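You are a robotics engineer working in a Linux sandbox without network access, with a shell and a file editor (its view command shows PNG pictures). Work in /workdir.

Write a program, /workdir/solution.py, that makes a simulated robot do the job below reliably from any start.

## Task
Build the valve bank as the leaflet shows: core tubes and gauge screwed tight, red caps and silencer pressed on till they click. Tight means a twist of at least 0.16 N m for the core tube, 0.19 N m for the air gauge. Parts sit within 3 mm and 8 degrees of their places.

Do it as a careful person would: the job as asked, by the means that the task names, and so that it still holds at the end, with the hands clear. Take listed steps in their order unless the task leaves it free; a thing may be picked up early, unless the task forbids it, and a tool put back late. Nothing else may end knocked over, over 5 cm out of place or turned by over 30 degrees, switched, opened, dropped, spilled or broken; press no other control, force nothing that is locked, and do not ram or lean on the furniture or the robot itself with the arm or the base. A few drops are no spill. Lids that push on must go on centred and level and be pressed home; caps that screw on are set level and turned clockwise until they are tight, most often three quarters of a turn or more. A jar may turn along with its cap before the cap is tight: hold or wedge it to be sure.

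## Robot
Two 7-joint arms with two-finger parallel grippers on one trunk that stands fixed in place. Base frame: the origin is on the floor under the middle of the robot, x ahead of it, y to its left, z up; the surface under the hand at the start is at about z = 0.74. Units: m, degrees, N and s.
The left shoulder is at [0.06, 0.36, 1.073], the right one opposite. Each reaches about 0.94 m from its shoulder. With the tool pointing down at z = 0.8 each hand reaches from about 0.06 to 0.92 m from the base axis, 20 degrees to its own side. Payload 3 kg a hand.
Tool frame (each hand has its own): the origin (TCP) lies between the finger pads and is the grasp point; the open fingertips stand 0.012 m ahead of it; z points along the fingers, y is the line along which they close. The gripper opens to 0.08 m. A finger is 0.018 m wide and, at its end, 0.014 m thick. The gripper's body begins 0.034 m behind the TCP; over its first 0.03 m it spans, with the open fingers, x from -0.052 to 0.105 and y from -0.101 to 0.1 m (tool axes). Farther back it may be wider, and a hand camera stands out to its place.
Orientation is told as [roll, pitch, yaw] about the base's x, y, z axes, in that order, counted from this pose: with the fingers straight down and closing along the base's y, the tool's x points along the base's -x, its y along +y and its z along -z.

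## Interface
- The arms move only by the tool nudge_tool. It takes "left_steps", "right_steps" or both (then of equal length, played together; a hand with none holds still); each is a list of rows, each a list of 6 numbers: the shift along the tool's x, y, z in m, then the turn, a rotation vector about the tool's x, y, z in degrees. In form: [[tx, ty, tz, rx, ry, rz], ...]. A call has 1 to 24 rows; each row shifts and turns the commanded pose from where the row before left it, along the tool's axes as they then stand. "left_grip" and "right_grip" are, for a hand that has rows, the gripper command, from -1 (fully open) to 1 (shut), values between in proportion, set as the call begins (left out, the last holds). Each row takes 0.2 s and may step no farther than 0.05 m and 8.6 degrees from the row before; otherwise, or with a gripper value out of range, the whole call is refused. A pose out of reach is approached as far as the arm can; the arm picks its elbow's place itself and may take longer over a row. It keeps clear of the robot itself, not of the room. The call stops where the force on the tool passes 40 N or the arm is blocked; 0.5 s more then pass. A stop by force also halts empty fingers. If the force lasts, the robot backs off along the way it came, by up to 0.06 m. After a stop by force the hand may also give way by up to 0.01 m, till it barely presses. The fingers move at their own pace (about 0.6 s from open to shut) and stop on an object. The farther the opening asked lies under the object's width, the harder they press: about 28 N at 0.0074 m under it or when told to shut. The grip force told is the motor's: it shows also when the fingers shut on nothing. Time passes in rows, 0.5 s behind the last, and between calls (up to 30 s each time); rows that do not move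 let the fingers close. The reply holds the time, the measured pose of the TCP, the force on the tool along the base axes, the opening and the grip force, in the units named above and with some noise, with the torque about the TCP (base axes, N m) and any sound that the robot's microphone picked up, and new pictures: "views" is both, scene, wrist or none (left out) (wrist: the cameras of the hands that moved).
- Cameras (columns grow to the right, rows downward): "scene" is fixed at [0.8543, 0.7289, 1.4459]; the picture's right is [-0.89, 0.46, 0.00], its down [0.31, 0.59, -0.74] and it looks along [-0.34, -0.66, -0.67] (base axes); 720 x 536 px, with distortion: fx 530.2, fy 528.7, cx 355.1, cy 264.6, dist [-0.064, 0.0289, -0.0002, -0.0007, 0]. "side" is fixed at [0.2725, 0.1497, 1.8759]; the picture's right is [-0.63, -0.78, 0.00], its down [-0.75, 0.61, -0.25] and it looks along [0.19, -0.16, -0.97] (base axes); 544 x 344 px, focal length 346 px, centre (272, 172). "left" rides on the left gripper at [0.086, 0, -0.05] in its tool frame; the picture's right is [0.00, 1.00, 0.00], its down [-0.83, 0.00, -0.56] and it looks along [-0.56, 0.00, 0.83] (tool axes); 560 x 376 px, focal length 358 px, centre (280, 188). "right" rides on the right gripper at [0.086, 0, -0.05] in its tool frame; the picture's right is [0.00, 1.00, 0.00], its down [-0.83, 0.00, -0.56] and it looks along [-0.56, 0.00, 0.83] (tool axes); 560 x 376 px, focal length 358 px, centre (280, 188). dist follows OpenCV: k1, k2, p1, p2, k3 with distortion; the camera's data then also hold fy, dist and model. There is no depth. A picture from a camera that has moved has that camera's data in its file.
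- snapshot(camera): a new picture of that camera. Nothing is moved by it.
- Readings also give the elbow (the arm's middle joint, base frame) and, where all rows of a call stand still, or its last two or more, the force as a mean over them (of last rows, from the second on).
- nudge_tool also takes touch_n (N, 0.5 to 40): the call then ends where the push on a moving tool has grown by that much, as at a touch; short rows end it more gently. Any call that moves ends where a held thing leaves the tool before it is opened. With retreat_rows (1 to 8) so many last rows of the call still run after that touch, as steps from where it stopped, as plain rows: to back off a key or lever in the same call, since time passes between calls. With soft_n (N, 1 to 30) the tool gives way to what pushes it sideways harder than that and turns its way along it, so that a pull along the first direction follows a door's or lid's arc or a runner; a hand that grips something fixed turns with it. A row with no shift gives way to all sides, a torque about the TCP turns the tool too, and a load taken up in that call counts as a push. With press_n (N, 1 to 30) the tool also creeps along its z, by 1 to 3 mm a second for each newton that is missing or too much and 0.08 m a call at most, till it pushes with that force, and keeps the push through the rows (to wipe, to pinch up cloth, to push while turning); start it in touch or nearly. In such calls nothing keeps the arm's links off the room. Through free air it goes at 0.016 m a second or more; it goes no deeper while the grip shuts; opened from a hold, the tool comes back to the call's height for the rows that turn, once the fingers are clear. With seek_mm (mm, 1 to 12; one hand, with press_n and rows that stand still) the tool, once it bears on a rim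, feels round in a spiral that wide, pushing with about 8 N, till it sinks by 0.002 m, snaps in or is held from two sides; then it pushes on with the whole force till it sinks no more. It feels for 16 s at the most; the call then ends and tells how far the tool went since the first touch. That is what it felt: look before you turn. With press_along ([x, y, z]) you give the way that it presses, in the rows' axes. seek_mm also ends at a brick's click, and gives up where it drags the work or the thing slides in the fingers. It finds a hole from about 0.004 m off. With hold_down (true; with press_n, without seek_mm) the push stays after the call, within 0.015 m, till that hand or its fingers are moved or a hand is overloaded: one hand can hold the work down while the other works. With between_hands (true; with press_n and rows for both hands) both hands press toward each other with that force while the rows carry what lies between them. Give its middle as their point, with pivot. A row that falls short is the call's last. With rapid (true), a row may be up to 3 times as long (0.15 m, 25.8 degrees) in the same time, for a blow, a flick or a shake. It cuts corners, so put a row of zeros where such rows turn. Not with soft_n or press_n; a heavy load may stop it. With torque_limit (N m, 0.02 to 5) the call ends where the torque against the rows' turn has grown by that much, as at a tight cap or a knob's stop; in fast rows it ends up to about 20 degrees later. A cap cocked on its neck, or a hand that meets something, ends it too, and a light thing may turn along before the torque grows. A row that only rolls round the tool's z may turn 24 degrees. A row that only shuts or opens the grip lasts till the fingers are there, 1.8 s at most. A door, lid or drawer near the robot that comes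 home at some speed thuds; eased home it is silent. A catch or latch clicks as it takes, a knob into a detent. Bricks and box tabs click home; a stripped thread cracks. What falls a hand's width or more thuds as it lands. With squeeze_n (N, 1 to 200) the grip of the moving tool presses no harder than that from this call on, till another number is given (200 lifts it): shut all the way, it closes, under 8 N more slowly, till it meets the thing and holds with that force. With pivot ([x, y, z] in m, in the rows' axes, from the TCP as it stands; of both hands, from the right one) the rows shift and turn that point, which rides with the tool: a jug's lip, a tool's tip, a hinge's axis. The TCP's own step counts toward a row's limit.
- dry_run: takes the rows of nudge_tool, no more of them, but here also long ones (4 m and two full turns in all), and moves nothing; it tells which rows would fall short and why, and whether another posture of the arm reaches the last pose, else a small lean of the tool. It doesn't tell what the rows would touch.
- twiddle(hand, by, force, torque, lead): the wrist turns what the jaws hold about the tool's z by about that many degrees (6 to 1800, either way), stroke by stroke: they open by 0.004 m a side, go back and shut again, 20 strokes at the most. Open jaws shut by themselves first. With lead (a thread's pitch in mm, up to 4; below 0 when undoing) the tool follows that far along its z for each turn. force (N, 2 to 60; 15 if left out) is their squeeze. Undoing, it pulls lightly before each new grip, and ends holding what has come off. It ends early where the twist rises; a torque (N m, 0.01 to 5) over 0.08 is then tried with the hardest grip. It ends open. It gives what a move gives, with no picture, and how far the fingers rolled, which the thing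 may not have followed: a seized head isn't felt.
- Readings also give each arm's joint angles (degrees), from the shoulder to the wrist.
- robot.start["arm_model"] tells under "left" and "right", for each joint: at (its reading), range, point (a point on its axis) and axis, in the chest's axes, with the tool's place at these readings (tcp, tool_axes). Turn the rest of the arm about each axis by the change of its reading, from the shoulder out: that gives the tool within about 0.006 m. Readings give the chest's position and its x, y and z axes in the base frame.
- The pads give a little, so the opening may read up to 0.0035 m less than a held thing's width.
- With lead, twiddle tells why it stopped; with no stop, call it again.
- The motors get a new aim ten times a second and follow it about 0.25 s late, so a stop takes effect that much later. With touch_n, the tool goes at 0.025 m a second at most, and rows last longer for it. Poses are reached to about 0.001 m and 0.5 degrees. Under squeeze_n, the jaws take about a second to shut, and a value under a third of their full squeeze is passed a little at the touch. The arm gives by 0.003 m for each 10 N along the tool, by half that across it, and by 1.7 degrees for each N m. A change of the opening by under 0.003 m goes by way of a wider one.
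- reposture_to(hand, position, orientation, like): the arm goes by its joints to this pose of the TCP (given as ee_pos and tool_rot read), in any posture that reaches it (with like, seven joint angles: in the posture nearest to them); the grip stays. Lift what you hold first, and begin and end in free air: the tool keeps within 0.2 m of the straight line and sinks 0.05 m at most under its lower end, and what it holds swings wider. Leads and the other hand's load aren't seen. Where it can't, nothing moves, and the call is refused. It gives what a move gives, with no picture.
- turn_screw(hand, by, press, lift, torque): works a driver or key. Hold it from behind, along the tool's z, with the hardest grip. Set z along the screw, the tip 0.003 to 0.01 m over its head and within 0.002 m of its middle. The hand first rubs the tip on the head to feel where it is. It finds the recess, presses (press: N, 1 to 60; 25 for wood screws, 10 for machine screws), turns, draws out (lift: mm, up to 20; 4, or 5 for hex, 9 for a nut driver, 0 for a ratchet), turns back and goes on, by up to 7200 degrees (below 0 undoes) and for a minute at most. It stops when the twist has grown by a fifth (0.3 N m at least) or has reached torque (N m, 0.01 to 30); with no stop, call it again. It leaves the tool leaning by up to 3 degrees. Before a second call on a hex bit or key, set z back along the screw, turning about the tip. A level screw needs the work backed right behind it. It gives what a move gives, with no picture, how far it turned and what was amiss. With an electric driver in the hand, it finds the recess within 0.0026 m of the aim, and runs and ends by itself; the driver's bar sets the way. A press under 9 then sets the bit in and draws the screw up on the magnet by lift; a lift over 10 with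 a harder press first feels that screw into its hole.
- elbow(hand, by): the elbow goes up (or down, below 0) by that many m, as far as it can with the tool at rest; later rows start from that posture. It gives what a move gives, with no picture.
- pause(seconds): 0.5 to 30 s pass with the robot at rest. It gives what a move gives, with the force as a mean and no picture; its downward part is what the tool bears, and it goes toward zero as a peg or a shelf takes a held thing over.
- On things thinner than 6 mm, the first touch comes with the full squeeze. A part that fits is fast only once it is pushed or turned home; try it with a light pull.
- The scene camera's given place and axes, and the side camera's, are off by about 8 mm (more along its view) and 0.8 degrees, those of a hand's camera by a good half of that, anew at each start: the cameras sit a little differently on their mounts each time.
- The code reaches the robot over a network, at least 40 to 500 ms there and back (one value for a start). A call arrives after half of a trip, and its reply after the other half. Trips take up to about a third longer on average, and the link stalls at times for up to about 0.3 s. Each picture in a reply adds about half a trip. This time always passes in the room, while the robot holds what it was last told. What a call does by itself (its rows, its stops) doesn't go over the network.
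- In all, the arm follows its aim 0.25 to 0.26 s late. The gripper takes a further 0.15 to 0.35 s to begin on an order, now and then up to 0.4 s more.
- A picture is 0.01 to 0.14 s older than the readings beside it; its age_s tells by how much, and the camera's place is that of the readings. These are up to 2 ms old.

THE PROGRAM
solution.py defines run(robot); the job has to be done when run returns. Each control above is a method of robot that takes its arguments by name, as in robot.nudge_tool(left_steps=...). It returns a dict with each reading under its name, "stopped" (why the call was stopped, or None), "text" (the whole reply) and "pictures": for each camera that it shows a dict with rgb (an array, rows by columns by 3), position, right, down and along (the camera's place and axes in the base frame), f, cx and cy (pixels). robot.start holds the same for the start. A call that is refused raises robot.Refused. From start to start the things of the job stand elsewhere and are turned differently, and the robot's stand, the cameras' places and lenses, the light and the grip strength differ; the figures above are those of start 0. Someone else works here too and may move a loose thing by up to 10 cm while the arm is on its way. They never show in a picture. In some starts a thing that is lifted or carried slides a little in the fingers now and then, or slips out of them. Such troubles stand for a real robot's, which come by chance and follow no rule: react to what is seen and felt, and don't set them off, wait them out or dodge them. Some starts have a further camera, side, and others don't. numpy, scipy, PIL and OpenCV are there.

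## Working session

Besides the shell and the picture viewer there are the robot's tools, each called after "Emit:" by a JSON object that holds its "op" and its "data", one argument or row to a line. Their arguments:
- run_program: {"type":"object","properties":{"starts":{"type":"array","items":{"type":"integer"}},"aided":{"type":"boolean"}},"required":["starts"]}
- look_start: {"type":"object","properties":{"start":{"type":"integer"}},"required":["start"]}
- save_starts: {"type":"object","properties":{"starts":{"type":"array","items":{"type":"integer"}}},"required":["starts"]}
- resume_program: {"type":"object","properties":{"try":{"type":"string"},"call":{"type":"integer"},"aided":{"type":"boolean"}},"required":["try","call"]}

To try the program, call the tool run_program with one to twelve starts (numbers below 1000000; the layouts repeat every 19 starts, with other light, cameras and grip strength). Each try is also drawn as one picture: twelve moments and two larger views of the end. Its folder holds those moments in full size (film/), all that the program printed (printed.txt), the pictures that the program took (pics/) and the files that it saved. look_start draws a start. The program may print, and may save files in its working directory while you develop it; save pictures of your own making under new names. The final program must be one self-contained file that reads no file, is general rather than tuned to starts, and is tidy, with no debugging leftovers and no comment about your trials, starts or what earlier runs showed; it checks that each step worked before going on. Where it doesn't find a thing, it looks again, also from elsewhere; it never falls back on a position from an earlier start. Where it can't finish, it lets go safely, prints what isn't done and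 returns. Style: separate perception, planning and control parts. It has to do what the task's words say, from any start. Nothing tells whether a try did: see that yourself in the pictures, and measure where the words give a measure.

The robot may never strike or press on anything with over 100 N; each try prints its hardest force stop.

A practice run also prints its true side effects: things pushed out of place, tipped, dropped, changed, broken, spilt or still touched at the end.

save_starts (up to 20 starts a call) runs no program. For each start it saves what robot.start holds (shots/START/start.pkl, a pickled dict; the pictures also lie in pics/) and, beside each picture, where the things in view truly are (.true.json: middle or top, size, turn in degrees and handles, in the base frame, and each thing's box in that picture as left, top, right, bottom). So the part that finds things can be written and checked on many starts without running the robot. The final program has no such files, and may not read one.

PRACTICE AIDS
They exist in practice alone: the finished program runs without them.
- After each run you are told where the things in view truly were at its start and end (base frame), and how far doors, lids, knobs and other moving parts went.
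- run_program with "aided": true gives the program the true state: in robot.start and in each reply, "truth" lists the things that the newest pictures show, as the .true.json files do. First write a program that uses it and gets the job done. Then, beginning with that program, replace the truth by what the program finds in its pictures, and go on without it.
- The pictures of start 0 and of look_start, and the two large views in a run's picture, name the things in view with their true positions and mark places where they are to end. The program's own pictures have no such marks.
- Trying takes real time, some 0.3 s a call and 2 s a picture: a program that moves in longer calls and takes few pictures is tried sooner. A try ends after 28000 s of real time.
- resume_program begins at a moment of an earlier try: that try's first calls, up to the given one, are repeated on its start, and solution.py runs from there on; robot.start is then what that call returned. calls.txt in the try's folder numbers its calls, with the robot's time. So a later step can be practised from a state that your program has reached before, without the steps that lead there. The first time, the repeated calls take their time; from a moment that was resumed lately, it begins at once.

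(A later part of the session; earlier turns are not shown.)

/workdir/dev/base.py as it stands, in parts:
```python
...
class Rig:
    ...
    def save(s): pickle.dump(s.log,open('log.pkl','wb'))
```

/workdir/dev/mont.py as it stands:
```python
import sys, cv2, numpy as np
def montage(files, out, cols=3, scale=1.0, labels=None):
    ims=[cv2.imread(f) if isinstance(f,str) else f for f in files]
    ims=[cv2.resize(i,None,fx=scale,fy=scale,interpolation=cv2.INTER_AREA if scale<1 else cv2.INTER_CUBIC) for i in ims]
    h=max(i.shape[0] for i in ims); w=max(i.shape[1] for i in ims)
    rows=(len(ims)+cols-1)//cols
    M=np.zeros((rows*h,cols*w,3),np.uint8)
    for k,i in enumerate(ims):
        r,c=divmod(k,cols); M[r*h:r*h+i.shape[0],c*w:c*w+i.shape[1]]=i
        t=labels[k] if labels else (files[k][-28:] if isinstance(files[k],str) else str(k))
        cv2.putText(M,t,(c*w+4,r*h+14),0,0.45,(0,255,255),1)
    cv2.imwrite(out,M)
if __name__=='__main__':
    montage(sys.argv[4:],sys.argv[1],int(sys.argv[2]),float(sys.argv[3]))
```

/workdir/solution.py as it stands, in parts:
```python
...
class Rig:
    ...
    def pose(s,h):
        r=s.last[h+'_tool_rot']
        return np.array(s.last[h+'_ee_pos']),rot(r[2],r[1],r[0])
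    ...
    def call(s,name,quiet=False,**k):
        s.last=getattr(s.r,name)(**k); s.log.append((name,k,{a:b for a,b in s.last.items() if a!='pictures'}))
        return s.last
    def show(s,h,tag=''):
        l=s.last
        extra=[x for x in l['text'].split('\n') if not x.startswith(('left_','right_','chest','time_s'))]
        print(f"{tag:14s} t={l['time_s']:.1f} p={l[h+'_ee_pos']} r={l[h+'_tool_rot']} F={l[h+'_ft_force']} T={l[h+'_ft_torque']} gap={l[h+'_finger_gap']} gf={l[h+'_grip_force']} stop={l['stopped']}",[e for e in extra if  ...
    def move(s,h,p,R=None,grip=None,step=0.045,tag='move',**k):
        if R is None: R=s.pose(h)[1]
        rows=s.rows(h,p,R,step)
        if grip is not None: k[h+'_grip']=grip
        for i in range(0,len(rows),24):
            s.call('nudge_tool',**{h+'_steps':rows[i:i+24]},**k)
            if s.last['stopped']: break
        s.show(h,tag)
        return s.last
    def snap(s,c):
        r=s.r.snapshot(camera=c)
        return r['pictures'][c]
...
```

View /workdir/view/m1.png

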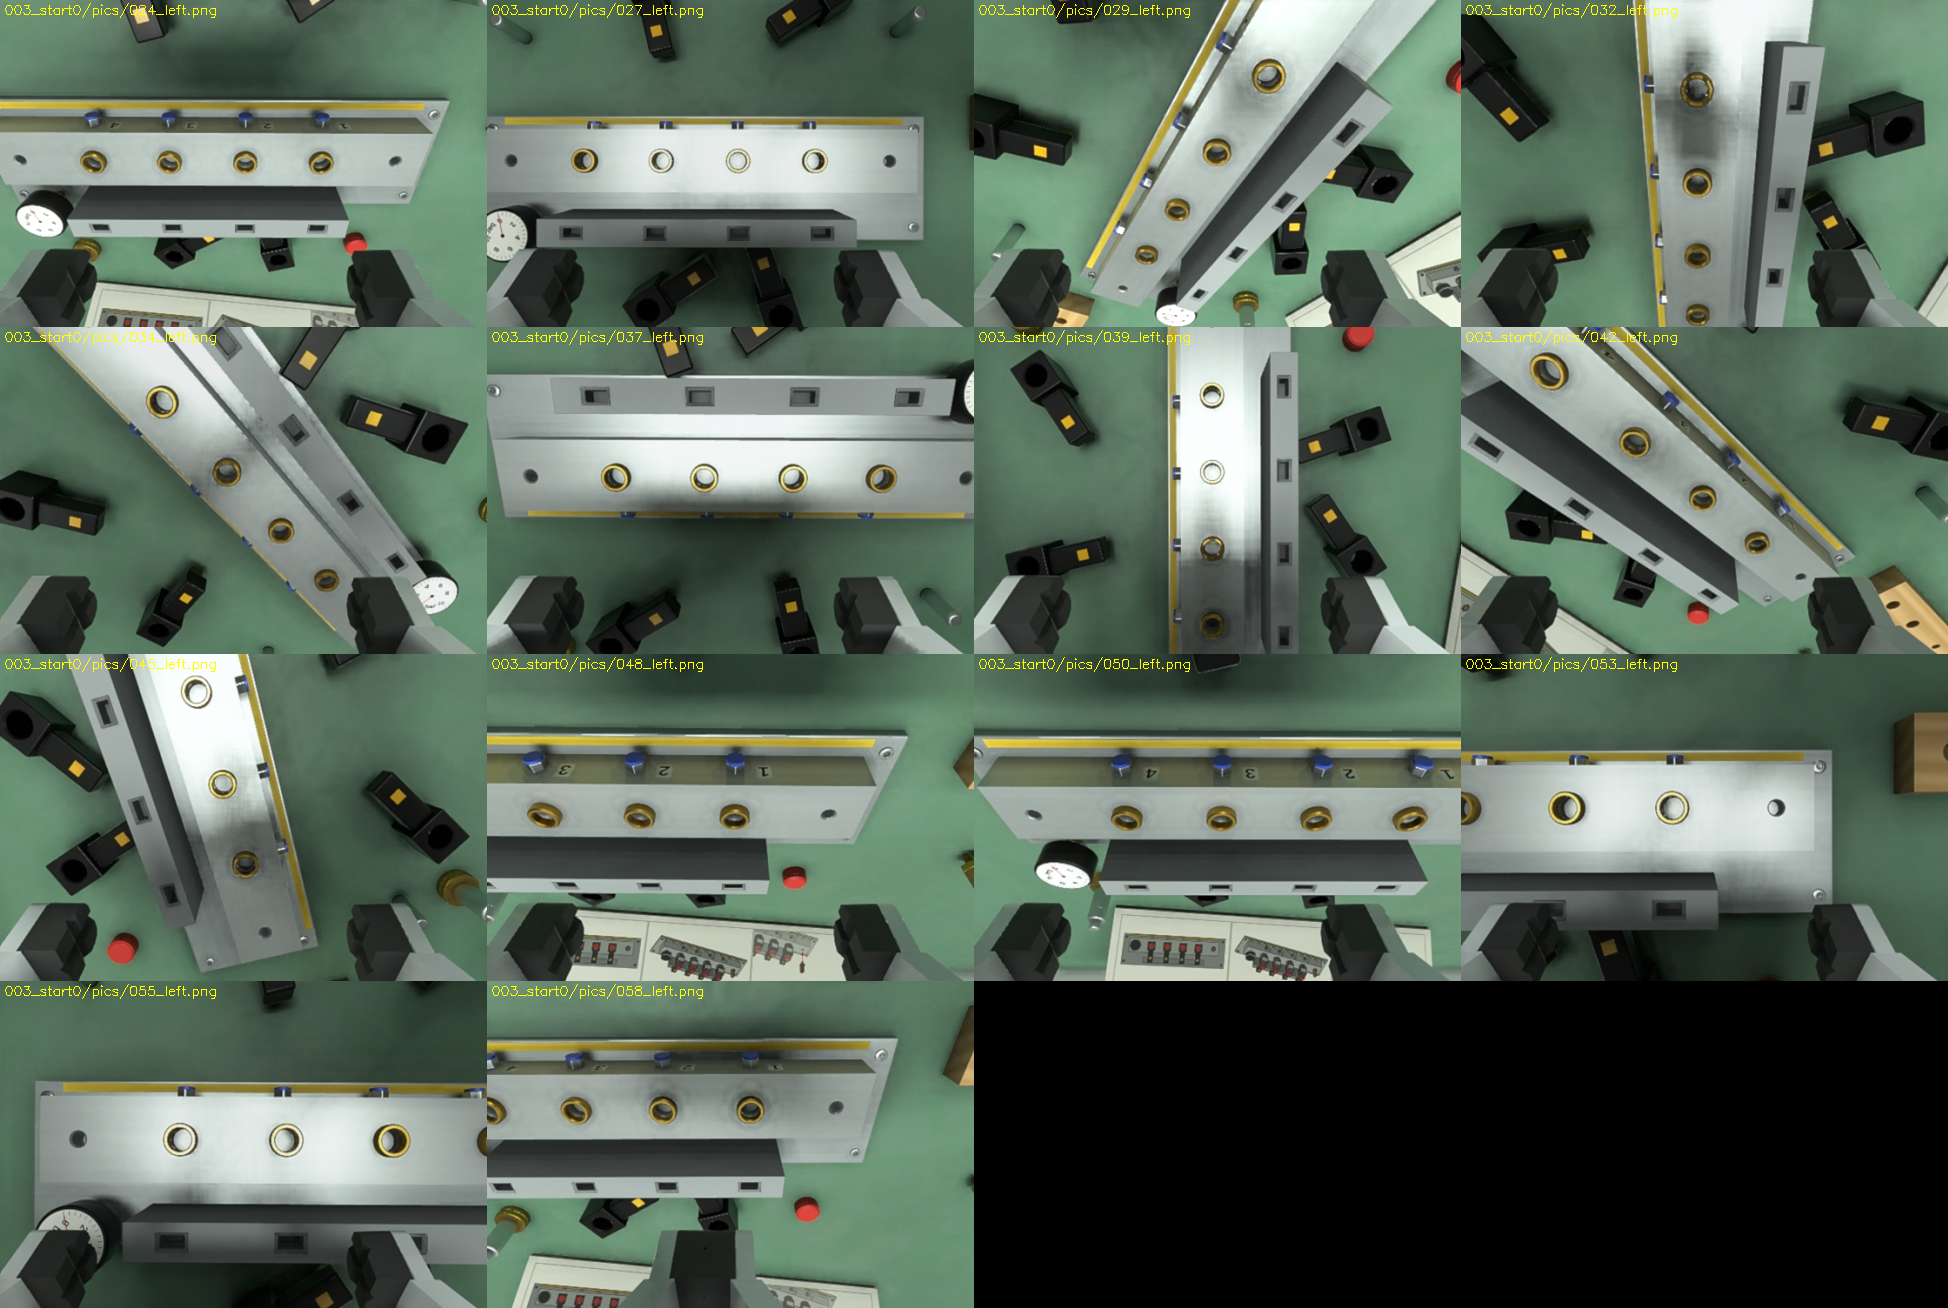

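```bash
cd /workdir; cat > dev/geo.py <<'E'
import cv2, json, glob, numpy as np
from scipy.spatial.transform import Rotation as Rot
from scipy.optimize import least_squares
def load(f):
    d=json.load(open(f.replace('.png','.json'))); d['rgb']=cv2.imread(f)[...,::-1].copy(); d['file']=f
    for k in('position','right','down','along'): d[k]=np.array(d[k])
    return d
def campose(p,cal=np.zeros(6)):
    R=np.c_[p['right'],p['down'],p['along']]; U,_,V=np.linalg.svd(R); R=U@V
    return p['position']+R@cal[:3], R@Rot.from_rotvec(cal[3:6]).as_matrix()
def proj(p,X,cal=np.zeros(6)):
    o,R=campose(p,cal); c=(np.atleast_2d(X)-o)@R
    f=p['f']*(1+(cal[6] if len(cal)>6 else 0))
    xy=c[:,:2]/c[:,2:]
    if len(cal)>7: xy=xy*(1+cal[7]*(xy**2).sum(1,keepdims=True))
    return xy*f+[p['cx']-.5,p['cy']-.5]
def back(p,uv,z,cal=np.zeros(6)):
    o,R=campose(p,cal); uv=np.atleast_2d(uv)
    d=np.c_[(uv-[p['cx']-.5,p['cy']-.5])/p['f'],np.ones(len(uv))]@R.T
    return o+d*((z-o[2])/d[:,2])[:,None]
E
cat > dev/ba1.py <<'E'
import sys; sys.path.insert(0,'dev')
from geo import *
obs=[];pics=[load(f) for f in sorted(glob.glob('runs/003_start0/pics/*left.png'))]+[load(f'runs/002_start0/pics/{n}_left.png') for n in ('027','029','031','034','036')]
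ys=np.array([0.09,0.03,-0.03,-0.09])
for k,p in enumerate(pics):
    im=cv2.resize(p['rgb'],None,fx=4,fy=4,interpolation=cv2.INTER_CUBIC).astype(np.float32)
    b=((im[...,0]+im[...,1])/2-im[...,2])/(im.sum(2)/3+20)
    m=((b>0.3)&(im[...,0]>im[...,1]*0.98)).astype(np.uint8)
    cs,_=cv2.findContours(m,cv2.RETR_EXTERNAL,cv2.CHAIN_APPROX_NONE)
    for c in cs:
        hull=cv2.convexHull(c); M=cv2.moments(hull)
        if M['m00']<3000 or cv2.contourArea(c)<0.95*M['m00']: continue
        if c.min()<2 or c[:,0,0].max()>2236: continue
        uv=(np.array([M['m10'],M['m01']])/M['m00']+.5)/4-.5
        X=back(p,uv,0.783)[0]
        j=np.argmin(abs(ys-X[1]))
        if abs(X[0]-0.565)<0.012 and abs(X[1]-ys[j])<0.012: obs.append((k,j,uv,M['m00']/16))
print(len(obs))
for ncal in (6,7,8):
    def res(v):
        cal=v[:ncal];P=v[ncal:].reshape(4,3)
        return np.concatenate([proj(pics[k],P[j],cal)[0]-uv for k,j,uv,_ in obs])
    v=np.r_[np.zeros(ncal),np.c_[[0.565]*4,ys,[0.783]*4].ravel()]
    r=least_squares(res,v,loss='soft_l1',f_scale=0.3,x_scale=0.001)
    print(np.round(r.x[:3]*1000,2),np.degrees(r.x[3:6]).round(2),r.x[6:ncal]); print((r.x[ncal:].reshape(4,3)*1000).round(2)); print('rms',np.sqrt((r.fun**2).mean()),np.median(abs(r.fun)))
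    if ncal==6:
        np.save('dev/cal0.npy',r.x[:6])
        for k in range(len(pics)): print(k,[(j,tuple(e.round(1).tolist())) for (kk,j,_,_),e in zip(obs,r.fun.reshape(-1,2)) if kk==k].__repr__().replace('np.int64',''))
E
python3 dev/ba1.py
```

```text
9
[8.42 7.44 2.46] [ 0.28 -0.52  0.53] []
[[ 560.14   72.9   751.17]
 [ 568.27   11.11  781.46]
 [ 567.34  -49.02  780.42]
 [ 566.6  -108.72  780.3 ]]
rms 0.03365635234674494 0.017597994917309734
0 []
1 []
2 []
3 [((3), (-0.0, 0.0))]
4 [((3), (0.0, -0.0)), ((2), (-0.1, 0.1)), ((1), (0.0, -0.0))]
5 [((3), (-0.0, 0.0)), ((2), (0.0, -0.1)), ((1), (-0.0, 0.0)), ((0), (-0.0, -0.0))]
6 [((3), (-0.0, 0.0))]
7 []
8 []
9 []
10 []
11 []
12 []
13 []
14 []
15 []
16 []
17 []
18 []
19 []
[  17.7    -3.08 -102.81] [-4.81 -3.15  2.93] [0.55538141]
[[557.91  63.92 784.63]
 [563.35  11.03 811.32]
 [559.82 -40.83 813.93]
 [556.56 -89.39 816.41]]
rms 1.888165846566168e-09 6.654943263129098e-10
[13.16  1.94 -5.34] [-0.62 -1.14  0.62] [0.00341068 0.09385949]
[[ 572.21   72.77  779.73]
 [ 570.26   10.81  777.1 ]
 [ 569.03  -51.95  776.98]
 [ 567.93 -112.96  777.07]]
rms 1.0238886207324303e-10 5.402966962719802e-11
```

```bash
cd /workdir; sed -i 's/ys=np.array(.*/ys=np.array([0.071,0.011,-0.049,-0.109])/; s/<0.012/<0.02/g' dev/ba1.py; sed -i 's/print(k,\[(j,/print(k,[(int(j),/' dev/ba1.py; python3 dev/ba1.py
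```

```text
55
[6.66 5.69 3.77] [ 0.07  0.02 -0.17] []
[[ 568.32   71.09  779.13]
 [ 568.38   11.08  779.11]
 [ 568.48  -48.94  778.9 ]
 [ 568.54 -109.01  778.85]]
rms 0.271034560022502 0.13590135254059987
0 [(0, (-0.0, -0.6)), (1, (-0.1, -0.6)), (2, (-0.2, -0.5))]
1 [(0, (-0.0, -0.1)), (1, (-0.1, -0.1)), (2, (-0.1, -0.1)), (3, (-0.2, -0.1))]
2 [(3, (1.0, 0.2))]
3 [(3, (-0.2, 0.2)), (2, (-0.0, 0.2)), (1, (-0.2, 0.1)), (0, (-0.3, -0.1))]
4 [(3, (-0.2, 0.2)), (2, (-0.2, 0.2)), (1, (-0.3, -0.1)), (0, (-0.2, -0.2))]
5 [(3, (0.1, -0.0)), (2, (0.1, -0.3)), (1, (0.1, -0.2)), (0, (0.5, -0.1))]
6 [(3, (-0.2, 0.0)), (2, (-0.3, -0.4)), (0, (0.3, -0.1))]
7 [(3, (0.6, -0.0)), (2, (0.6, -0.1))]
8 [(0, (-0.1, 0.2)), (1, (-0.1, -0.0)), (2, (0.1, -0.1)), (3, (0.3, -0.0))]
9 [(0, (0.5, 0.1)), (1, (0.6, 0.0))]
10 [(0, (0.2, 0.4)), (1, (0.0, 0.4)), (2, (-0.0, 0.3))]
11 [(0, (0.1, 0.1)), (1, (0.1, 0.2)), (2, (0.0, 0.0)), (3, (-0.1, -0.1))]
12 [(1, (0.9, -0.1))]
13 [(1, (-0.2, 0.0))]
14 [(2, (0.0, -0.0)), (1, (0.1, -0.1)), (0, (-0.0, -0.2))]
15 [(0, (0.1, 0.1))]
16 [(0, (-0.6, -0.0)), (1, (-0.1, 0.0))]
17 [(1, (-0.1, 0.3)), (2, (0.1, -0.2)), (3, (0.0, 0.3))]
18 [(2, (-0.0, -0.2)), (3, (-0.0, -0.7))]
19 [(0, (-0.1, 0.3)), (1, (-0.0, 0.2)), (2, (-0.0, 0.3)), (3, (-0.2, 0.5))]
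[6.5  5.68 4.43] [ 0.07  0.06 -0.17] [-0.00392621]
[[ 568.3    71.12  779.18]
 [ 568.38   11.05  779.11]
 [ 568.48  -49.    778.88]
 [ 568.55 -109.05  778.88]]
rms 0.2634012754968174 0.11263114234672855
[6.5  5.68 4.43] [ 0.07  0.06 -0.17] [-0.00387711 -0.00028365]
[[ 568.3    71.12  779.18]
 [ 568.38   11.05  779.11]
 [ 568.48  -49.    778.89]
 [ 568.55 -109.05  778.88]]
rms 0.2633611659577523 0.11606407182826217
```

```bash
cd /workdir; cat >> dev/geo.py <<'E'
def ortho(p,x0,x1,y0,y1,z,res,cal):
    # up = +x, left = +y
    xs=np.arange(x1,x0,-res); ys=np.arange(y1,y0,-res)
    X,Y=np.meshgrid(xs,ys,indexing='ij')
    uv=proj(p,np.c_[X.ravel(),Y.ravel(),np.full(X.size,z)],cal).astype(np.float32).reshape(*X.shape,2)
    return cv2.remap(p['rgb'],uv[...,0],uv[...,1],cv2.INTER_CUBIC)
def vert(p,c,half,z0,z1,res,cal):
    # view on the vertical plane through c facing the camera
    o,R=campose(p,cal); d=np.array(c[:2])-o[:2]; d/=np.linalg.norm(d); s=np.array([d[1],-d[0]])
    zs=np.arange(z1,z0,-res); ts=np.arange(-half,half,res)
    Zz,T=np.meshgrid(zs,ts,indexing='ij')
    uv=proj(p,np.c_[c[0]+T.ravel()*s[0],c[1]+T.ravel()*s[1],Zz.ravel()],cal).astype(np.float32).reshape(*T.shape,2)
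    return cv2.remap(p['rgb'],uv[...,0],uv[...,1],cv2.INTER_CUBIC)
E
cat > dev/o1.py <<'E'
import sys; sys.path.insert(0,'dev')
from geo import *
cal=np.load('dev/cal0.npy')
F=sorted(glob.glob('runs/003_start0/pics/*left.png'))
out=[]
for i,z in ((2,0.776),(1,0.776),(6,0.776),(2,0.800),(6,0.800),(2,0.748)):
    im=ortho(load(F[i]),0.52,0.65,-0.24,0.20,z,0.00045,cal)[...,::-1].copy()
    for y in np.arange(-0.229,0.2,0.02):
        u=int(round((0.2-y)/0.00045)); cv2.line(im,(u,0),(u,8),(0,0,255)); cv2.putText(im,'%d'%round(y*1000+19),(u-10,20),0,0.35,(0,0,255))
    for x in np.arange(0.5284,0.65,0.01):
        v=int(round((0.65-x)/0.00045)); cv2.line(im,(0,v),(8,v),(0,0,255)); cv2.putText(im,'%d'%round(x*1000-568.4),(10,v+3),0,0.35,(0,0,255))
    for y in (0.131,0.071,0.011,-0.049,-0.109,-0.169):
        for x in (0.5684,0.6184): cv2.drawMarker(im,(int(round((0.2-y)/0.00045)),int(round((0.65-x)/0.00045))),(255,0,255),0,9)
    out.append(im)
cv2.imwrite('view/m1.png',np.hstack([np.vstack(out[:3]),np.vstack(out[3:])]))
E
python3 dev/o1.py
```

```text
(no output)
```

View /workdir/view/m1.png

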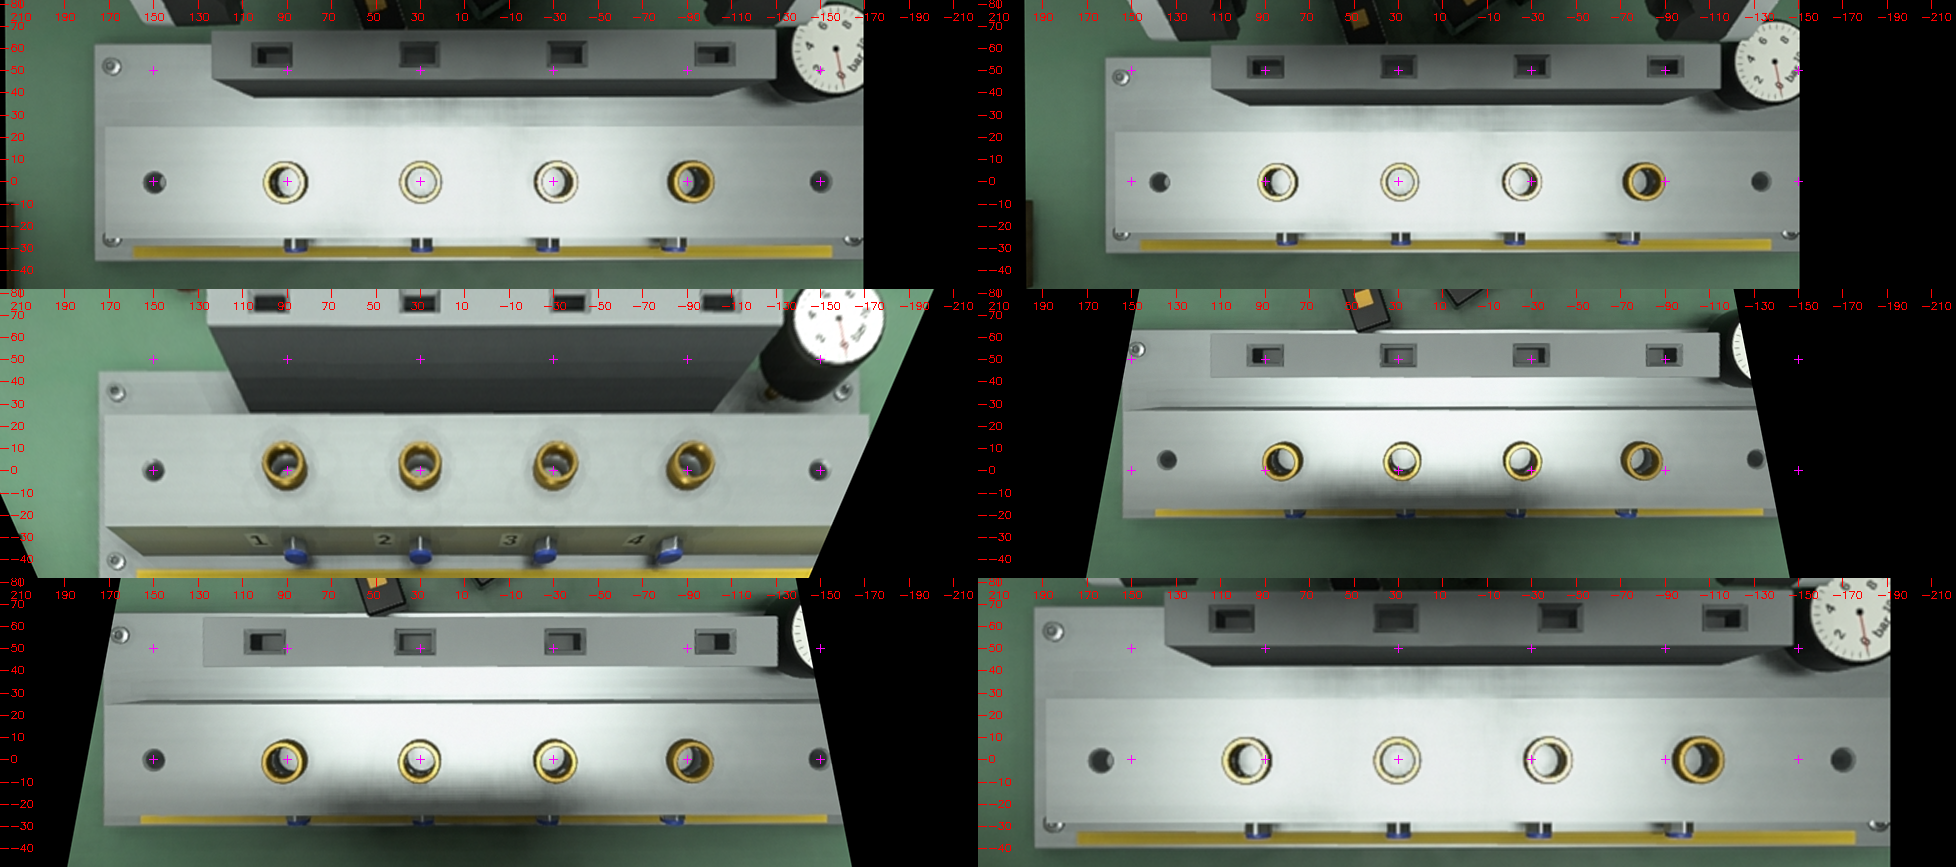

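```bash
cd /workdir; cat > dev/o2.py <<'E'
import sys; sys.path.insert(0,'dev')
from geo import *
cal=np.load('dev/cal0.npy')
F=sorted(glob.glob('runs/003_start0/pics/*left.png'))
def ortho2(p,c,yaw,z,res=0.00025):
    a=np.radians(yaw); ex=np.array([np.cos(a),np.sin(a)]); ey=np.array([-np.sin(a),np.cos(a)])
    U,V=np.meshgrid(np.arange(-0.035,0.035,res),np.arange(0.055,-0.055,-res))
    P=np.array(c)+U.ravel()[:,None]*ex+V.ravel()[:,None]*ey
    uv=proj(p,np.c_[P,np.full(len(P),z)],cal).astype(np.float32).reshape(*U.shape,2)
    im=cv2.remap(p['rgb'],uv[...,0],uv[...,1],cv2.INTER_CUBIC)
    im=(255*(im/255.)**0.5).astype(np.uint8)[...,::-1].copy()
    for v in range(-50,51,10):
        y=int((55-v)/0.25); cv2.line(im,(0,y),(280,y),(255,255,255),1) if v==0 else cv2.line(im,(0,y),(15,y),(0,0,255)); cv2.putText(im,str(v),(16,y+4),0,0.35,(0,0,255))
    for u in range(-30,31,10):
        x=int((35+u)/0.25); cv2.line(im,(x,0),(x,15),(0,0,255))
    return im
rows=[]
for z in (0.774,0.770):
    rows.append(np.hstack([ortho2(load(F[i]),c,y,z) for i,c,y in ((7,(0.439,0.07),-146),(9,(0.439,0.07),-146),(4,(0.439,0.07),-146),(5,(0.672,0.038),108),(4,(0.672,0.038),108),(9,(0.676,-0.043),34),(5,(0.676,-0.043),34))]))
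cv2.imwrite('view/m1.png',np.vstack(rows))
E
python3 dev/o2.py
```

```text
(no output)
```

View /workdir/view/m1.png

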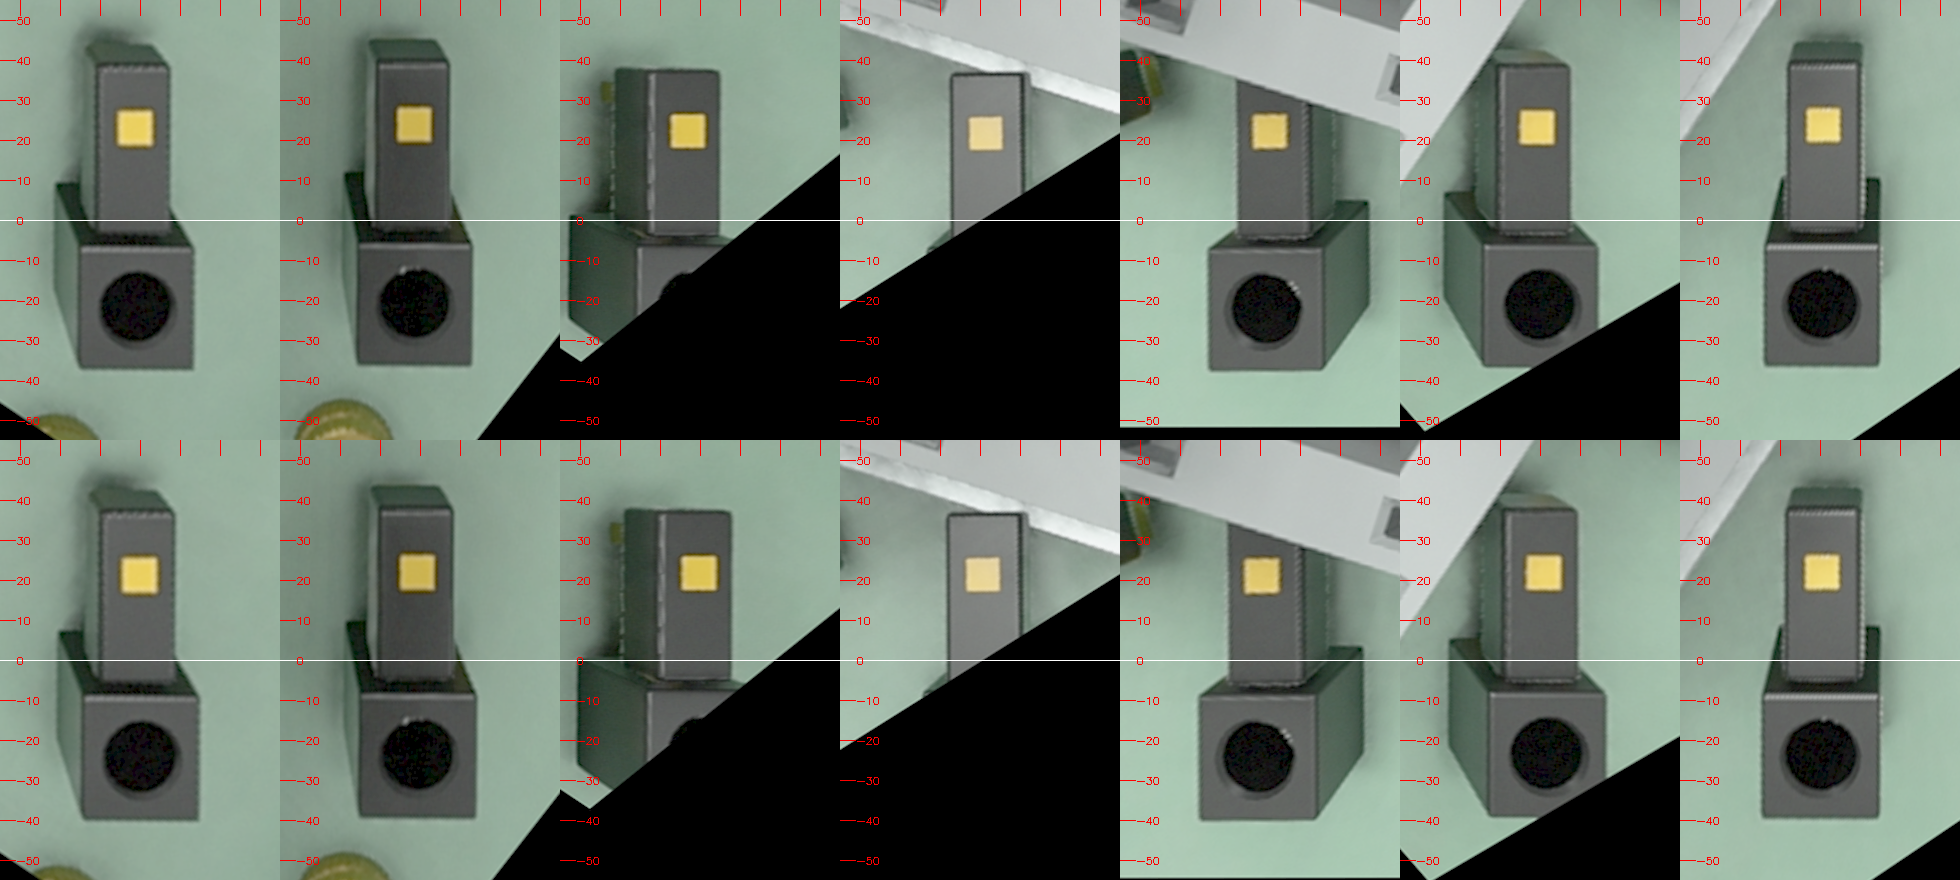

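```bash
cd /workdir; cat > dev/base.py <<'E'
import numpy as np, pickle
from scipy.spatial.transform import Rotation as Rot
R0=np.diag([-1.,1.,-1.])
def rot(yaw=0,pitch=0,roll=0): return Rot.from_euler('xyz',[roll,pitch,yaw],degrees=True).as_matrix()@R0
Z=[[0]*6]
class Rig:
    def __init__(s,robot):
        s.r=robot; s.last=robot.start; s.log=[]; s.cmd={h:s.pose(h) for h in('left','right')}
    def pose(s,h):
        r=s.last[h+'_tool_rot']
        return np.array(s.last[h+'_ee_pos']),rot(r[2],r[1],r[0])
    def sync(s,h): s.cmd[h]=s.pose(h)
    def rows(s,h,p,R,step=0.045,ang=8):
        p0,Ra=s.cmd[h]
        d=np.array(p)-p0; rv=Rot.from_matrix(Ra.T@R).as_rotvec()
        n=int(max(1,np.ceil(np.linalg.norm(d)/step),np.ceil(np.degrees(np.linalg.norm(rv))/ang)))
        out=[];Rc=Ra
        for i in range(n):
            out.append([*map(float,Rc.T@d/n),*map(float,np.degrees(rv)/n)])
            Rc=Rc@Rot.from_rotvec(rv/n).as_matrix()
        return out
    def call(s,name,**k):
        s.last=getattr(s.r,name)(**k); s.log.append((name,k,{a:b for a,b in s.last.items() if a!='pictures'}))
        return s.last
    def show(s,h,tag=''):
        l=s.last
        extra=[x for x in l['text'].split('\n') if not x.startswith(('left_','right_','chest','time_s')) and 'allow a turn' not in x]
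        print(f"{len(s.log)} {tag} t={l['time_s']:.0f} p={l[h+'_ee_pos']} r={l[h+'_tool_rot']} F={l[h+'_ft_force']} T={l[h+'_ft_torque']} gap={l[h+'_finger_gap']} gf={l[h+'_grip_force']}".replace(', ',' '),*extra)
    def move(s,h,p,R=None,grip=None,step=0.045,tag=None,still=0,**k):
        if R is None: R=s.cmd[h][1]
        p=np.array(p,float); p0=s.cmd[h][0]
        rows=s.rows(h,p,R,step)+Z*still
        if grip is not None: k[h+'_grip']=grip
        v=k.pop('views',None)
        for i in range(0,len(rows),24):
            if v and i+24>=len(rows): k['views']=v
            s.call('nudge_tool',**{h+'_steps':rows[i:i+24]},**k)
            if s.last['stopped']: break
        s.cmd[h]=(p,R)
        if s.last['stopped']:
            d=(p-p0)/max(1e-9,np.linalg.norm(p-p0)); s.cmd[h]=(p0+d*(d@(s.pose(h)[0]-p0)),R)
        if tag or s.last['stopped']: s.show(h,tag)
        return s.last
    def still(s,h,n=1,tag=None,grip=None,**k):
        if grip is not None: k[h+'_grip']=grip
        s.call('nudge_tool',**{h+'_steps':Z*n},**k)
        if tag: s.show(h,tag)
    def truth(s,c,*names):
        r=s.r.snapshot(camera=c); s.log.append(('snapshot',c,r.get('truth')))
        for t in r.get('truth',[]):
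            if t['name'] in names: print('   truth',t['name'],t['centre'],t['size'],t['yaw'],t['tilt'],t['foot_top_z'])
    def save(s): pickle.dump(s.log,open('log.pkl','wb'))
def op(w): return 1-2*w/0.08
E
cat > dev/e3.py <<'E'
def run(robot):
    g=Rig(robot); h='left'
    S=[0.5683,0.0711]
    def pick(h,xy,z,yaw,w,sq=200):
        g.move(h,[*g.cmd[h][0][:2],0.90]); g.move(h,[*xy,0.90],rot(yaw),grip=op(w))
        g.move(h,[*xy,z+0.04],still=1,views='wrist')
        g.move(h,[*xy,z],step=0.015,still=1,tag='down',views='wrist')
        g.still(h,grip=1,tag='grip',squeeze_n=sq,views='wrist')
        g.move(h,[*xy,0.89],views='wrist',tag='up',still=2)
    pick(h,(0.451,0.153),0.774,0,0.04)
    g.move(h,[*S,0.89],rot(0)); g.move(h,[*S,0.823],still=1,tag='over',views='wrist')
    g.move(h,[*S,0.79],step=0.003,touch_n=4,tag='ins',views='wrist')
    g.still(h,grip=op(0.03),tag='open'); g.move(h,[*S,0.88],views='wrist')
    pick(h,(0.403,0.150),0.776,0,0.05)
    g.move(h,[*S,0.89],rot(0)); g.move(h,[*S,0.85],still=1,tag='over',views='wrist')
    g.move(h,[*S,0.80],step=0.003,touch_n=4,tag='ins',views='wrist')
    g.call('twiddle',hand=h,by=720,force=15,torque=0.2,lead=1.0); g.show(h,'twiddle'); g.sync(h)
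    g.truth('left','core tube')
    g.move(h,[*S,0.88],views='wrist')
    g.save()
E
cat dev/base.py dev/e3.py > solution.py
```

```text
(no output)
```

Emit:
{"op": "run_program", "data": {
  "starts": [0],
  "aided": true
}}

```text
start 0: the program ran to its end; ended at 75 s after 23 calls; force stops 0; side effects: none; picture: runs/004_start0/film.png
truly, at the start (base frame, m): valve plunger middle [0.451, 0.153, 0.759], turned -157.0 degrees; valve coil middle [0.439, 0.07, 0.757], turned -146.0 degrees; valve plunger middle [0.545, 0.445, 0.759], turned 30.0 degrees; valve coil middle [0.672, 0.038, 0.757], turned 108.0 degrees; valve plunger middle [0.477, -0.382, 0.759], turned -116.0 degrees; valve coil middle [0.676, -0.043, 0.757], turned 34.0 degrees; valve plunger middle [0.457, -0.181, 0.759], turned -121.0 degrees; valve coil middle [0.442, -0.061, 0.757], turned -77.0 degrees; core tube middle [0.403, 0.15, 0.767], turned -141.0 degrees; coil cap middle [0.697, 0.133, 0.747], turned -126.0 degrees; core tube middle [0.672, 0.436, 0.767], turned -53.0 degrees; coil cap middle [0.634, 0.385, 0.747], turned 8.0 degrees; core tube middle [0.711, -0.169, 0.767], turned 17.0 degrees; coil cap middle [0.387, -0.351, 0.747], turned 133.0 degrees; core tube middle [0.801, -0.415, 0.767], turned -140.0 degrees; coil cap middle [0.577, -0.496, 0.747], turned 113.0 degrees
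truly, at the end (base frame, m): valve coil middle [0.439, 0.07, 0.757], turned -146.0 degrees; valve plunger middle [0.545, 0.445, 0.759], turned 30.0 degrees; valve coil middle [0.672, 0.038, 0.757], turned 108.0 degrees; valve plunger middle [0.477, -0.382, 0.759], turned -116.0 degrees; valve coil middle [0.676, -0.043, 0.757], turned 34.0 degrees; valve plunger middle [0.457, -0.181, 0.759], turned -121.0 degrees; valve coil middle [0.442, -0.061, 0.757], turned -77.0 degrees; core tube middle [0.568, 0.07, 0.804], turned -140.0 degrees; coil cap middle [0.697, 0.133, 0.747], turned -126.0 degrees; core tube middle [0.672, 0.436, 0.767], turned -53.0 degrees; coil cap middle [0.634, 0.385, 0.747], turned 8.0 degrees; core tube middle [0.711, -0.169, 0.767], turned 17.0 degrees; coil cap middle [0.387, -0.351, 0.747], turned 133.0 degrees; core tube middle [0.801, -0.415, 0.767], turned -140.0 degrees; coil cap middle [0.577, -0.496, 0.747], turned 113.0 degrees; air gauge middle [0.625, -0.168, 0.767], turned -34.0 degrees
4 down t=5 p=[0.4514 0.1532 0.7759] r=[0.0 0.0 0.0] F=[0.0 0.1 0.9] T=[-0.01 0.01 0.05] gap=0.0401 gf=0.2
5 grip t=7 p=[0.4514 0.1533 0.776] r=[0.0 0.0 0.0] F=[0.0 0.6 0.2] T=[-0.01 -0.02 -0.02] gap=0.0108 gf=27.8
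6 up t=8 p=[0.4507 0.1534 0.8925] r=[0.0 0.0 0.0] F=[-0.5 0.0 0.0] T=[-0.01 0.02 0.02] gap=0.0107 gf=28.1
8 over t=11 p=[0.5674 0.0721 0.8226] r=[0.0 0.0 0.0] F=[0.1 -0.2 -0.1] T=[-0.03 0.0 0.0] gap=0.0107 gf=28.7
9 ins t=14 p=[0.5682 0.0701 0.8039] r=[0.0 0.0 0.0] F=[0.1 -0.4 0.5] T=[0.0 -0.03 0.02] gap=0.0107 gf=28.0 stopped in row 8 (left hand): the force on the tool changed by as much as was asked; the commanded pose now lies on the row's line, as far along as the tool got
10 open t=15 p=[0.5682 0.0702 0.8038] r=[0.0 0.0 0.0] F=[-0.5 0.1 0.6] T=[0.03 -0.01 -0.03] gap=0.03 gf=0.1
15 down t=22 p=[0.4026 0.1501 0.7757] r=[0.0 0.0 0.0] F=[0.2 0.7 0.0] T=[0.02 -0.01 0.02] gap=0.0499 gf=0.1
16 grip t=24 p=[0.4027 0.1501 0.7758] r=[0.0 0.0 0.0] F=[0.5 -0.5 1.7] T=[0.0 0.02 0.0] gap=0.0168 gf=27.7
17 up t=26 p=[0.4029 0.1497 0.8904] r=[0.0 0.0 0.1] F=[-0.4 0.7 -0.8] T=[0.0 -0.02 -0.02] gap=0.0168 gf=28.2
19 over t=29 p=[0.5665 0.072 0.8506] r=[0.0 0.0 0.0] F=[0.2 -0.5 -0.5] T=[-0.02 -0.02 0.01] gap=0.0168 gf=27.9
20 ins t=32 p=[0.5678 0.07 0.8152] r=[0.0 -0.1 0.0] F=[-1.3 -0.1 0.4] T=[0.02 -0.04 -0.02] gap=0.0168 gf=28.2 stopped in row 14 (left hand): the force on the tool changed by as much as was asked; the commanded pose now lies on the row's line, as far along as the tool got
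21 twiddle t=74 p=[0.5681 0.0702 0.8134] r=[0.0 -0.2 179.9] F=[0.5 1.0 -0.2] T=[0.01 0.02 -0.01] gap=0.0278 gf=0.1 fingers rolled: 720.0 strokes: 5
   truth core tube [0.568, 0.07, 0.804] [0.03, 0.03, 0.054] -140.0 0 [0.777, 0.832]
   truth core tube [0.672, 0.436, 0.767] [0.03, 0.03, 0.054] -53.0 0 [0.74, 0.794]
   truth core tube [0.711, -0.169, 0.767] [0.03, 0.03, 0.054] 17.0 0 [0.74, 0.794]
   truth core tube [0.801, -0.415, 0.767] [0.03, 0.03, 0.054] -140.0 0 [0.74, 0.794]
```

```bash
cd /workdir; python3 dev/mont.py view/m1.png 4 0.87 $(ls runs/004_start0/pics/*left.png | sed -n 2,17p); cat > dev/e4.py <<'E'
def run(robot):
    g=Rig(robot); h='left'
    S=[0.5683,0.0711]
    for i in range(3):
        g.call('twiddle',hand=h,by=360,force=15,torque=0.2,lead=1.0); g.show(h,'twiddle'); g.sync(h)
        g.truth('left','core tube')
    g.move(h,[*S,0.88],views='wrist')
    g.save()
E
cat dev/base.py dev/e4.py > solution.py
```

```text
(no output)
```

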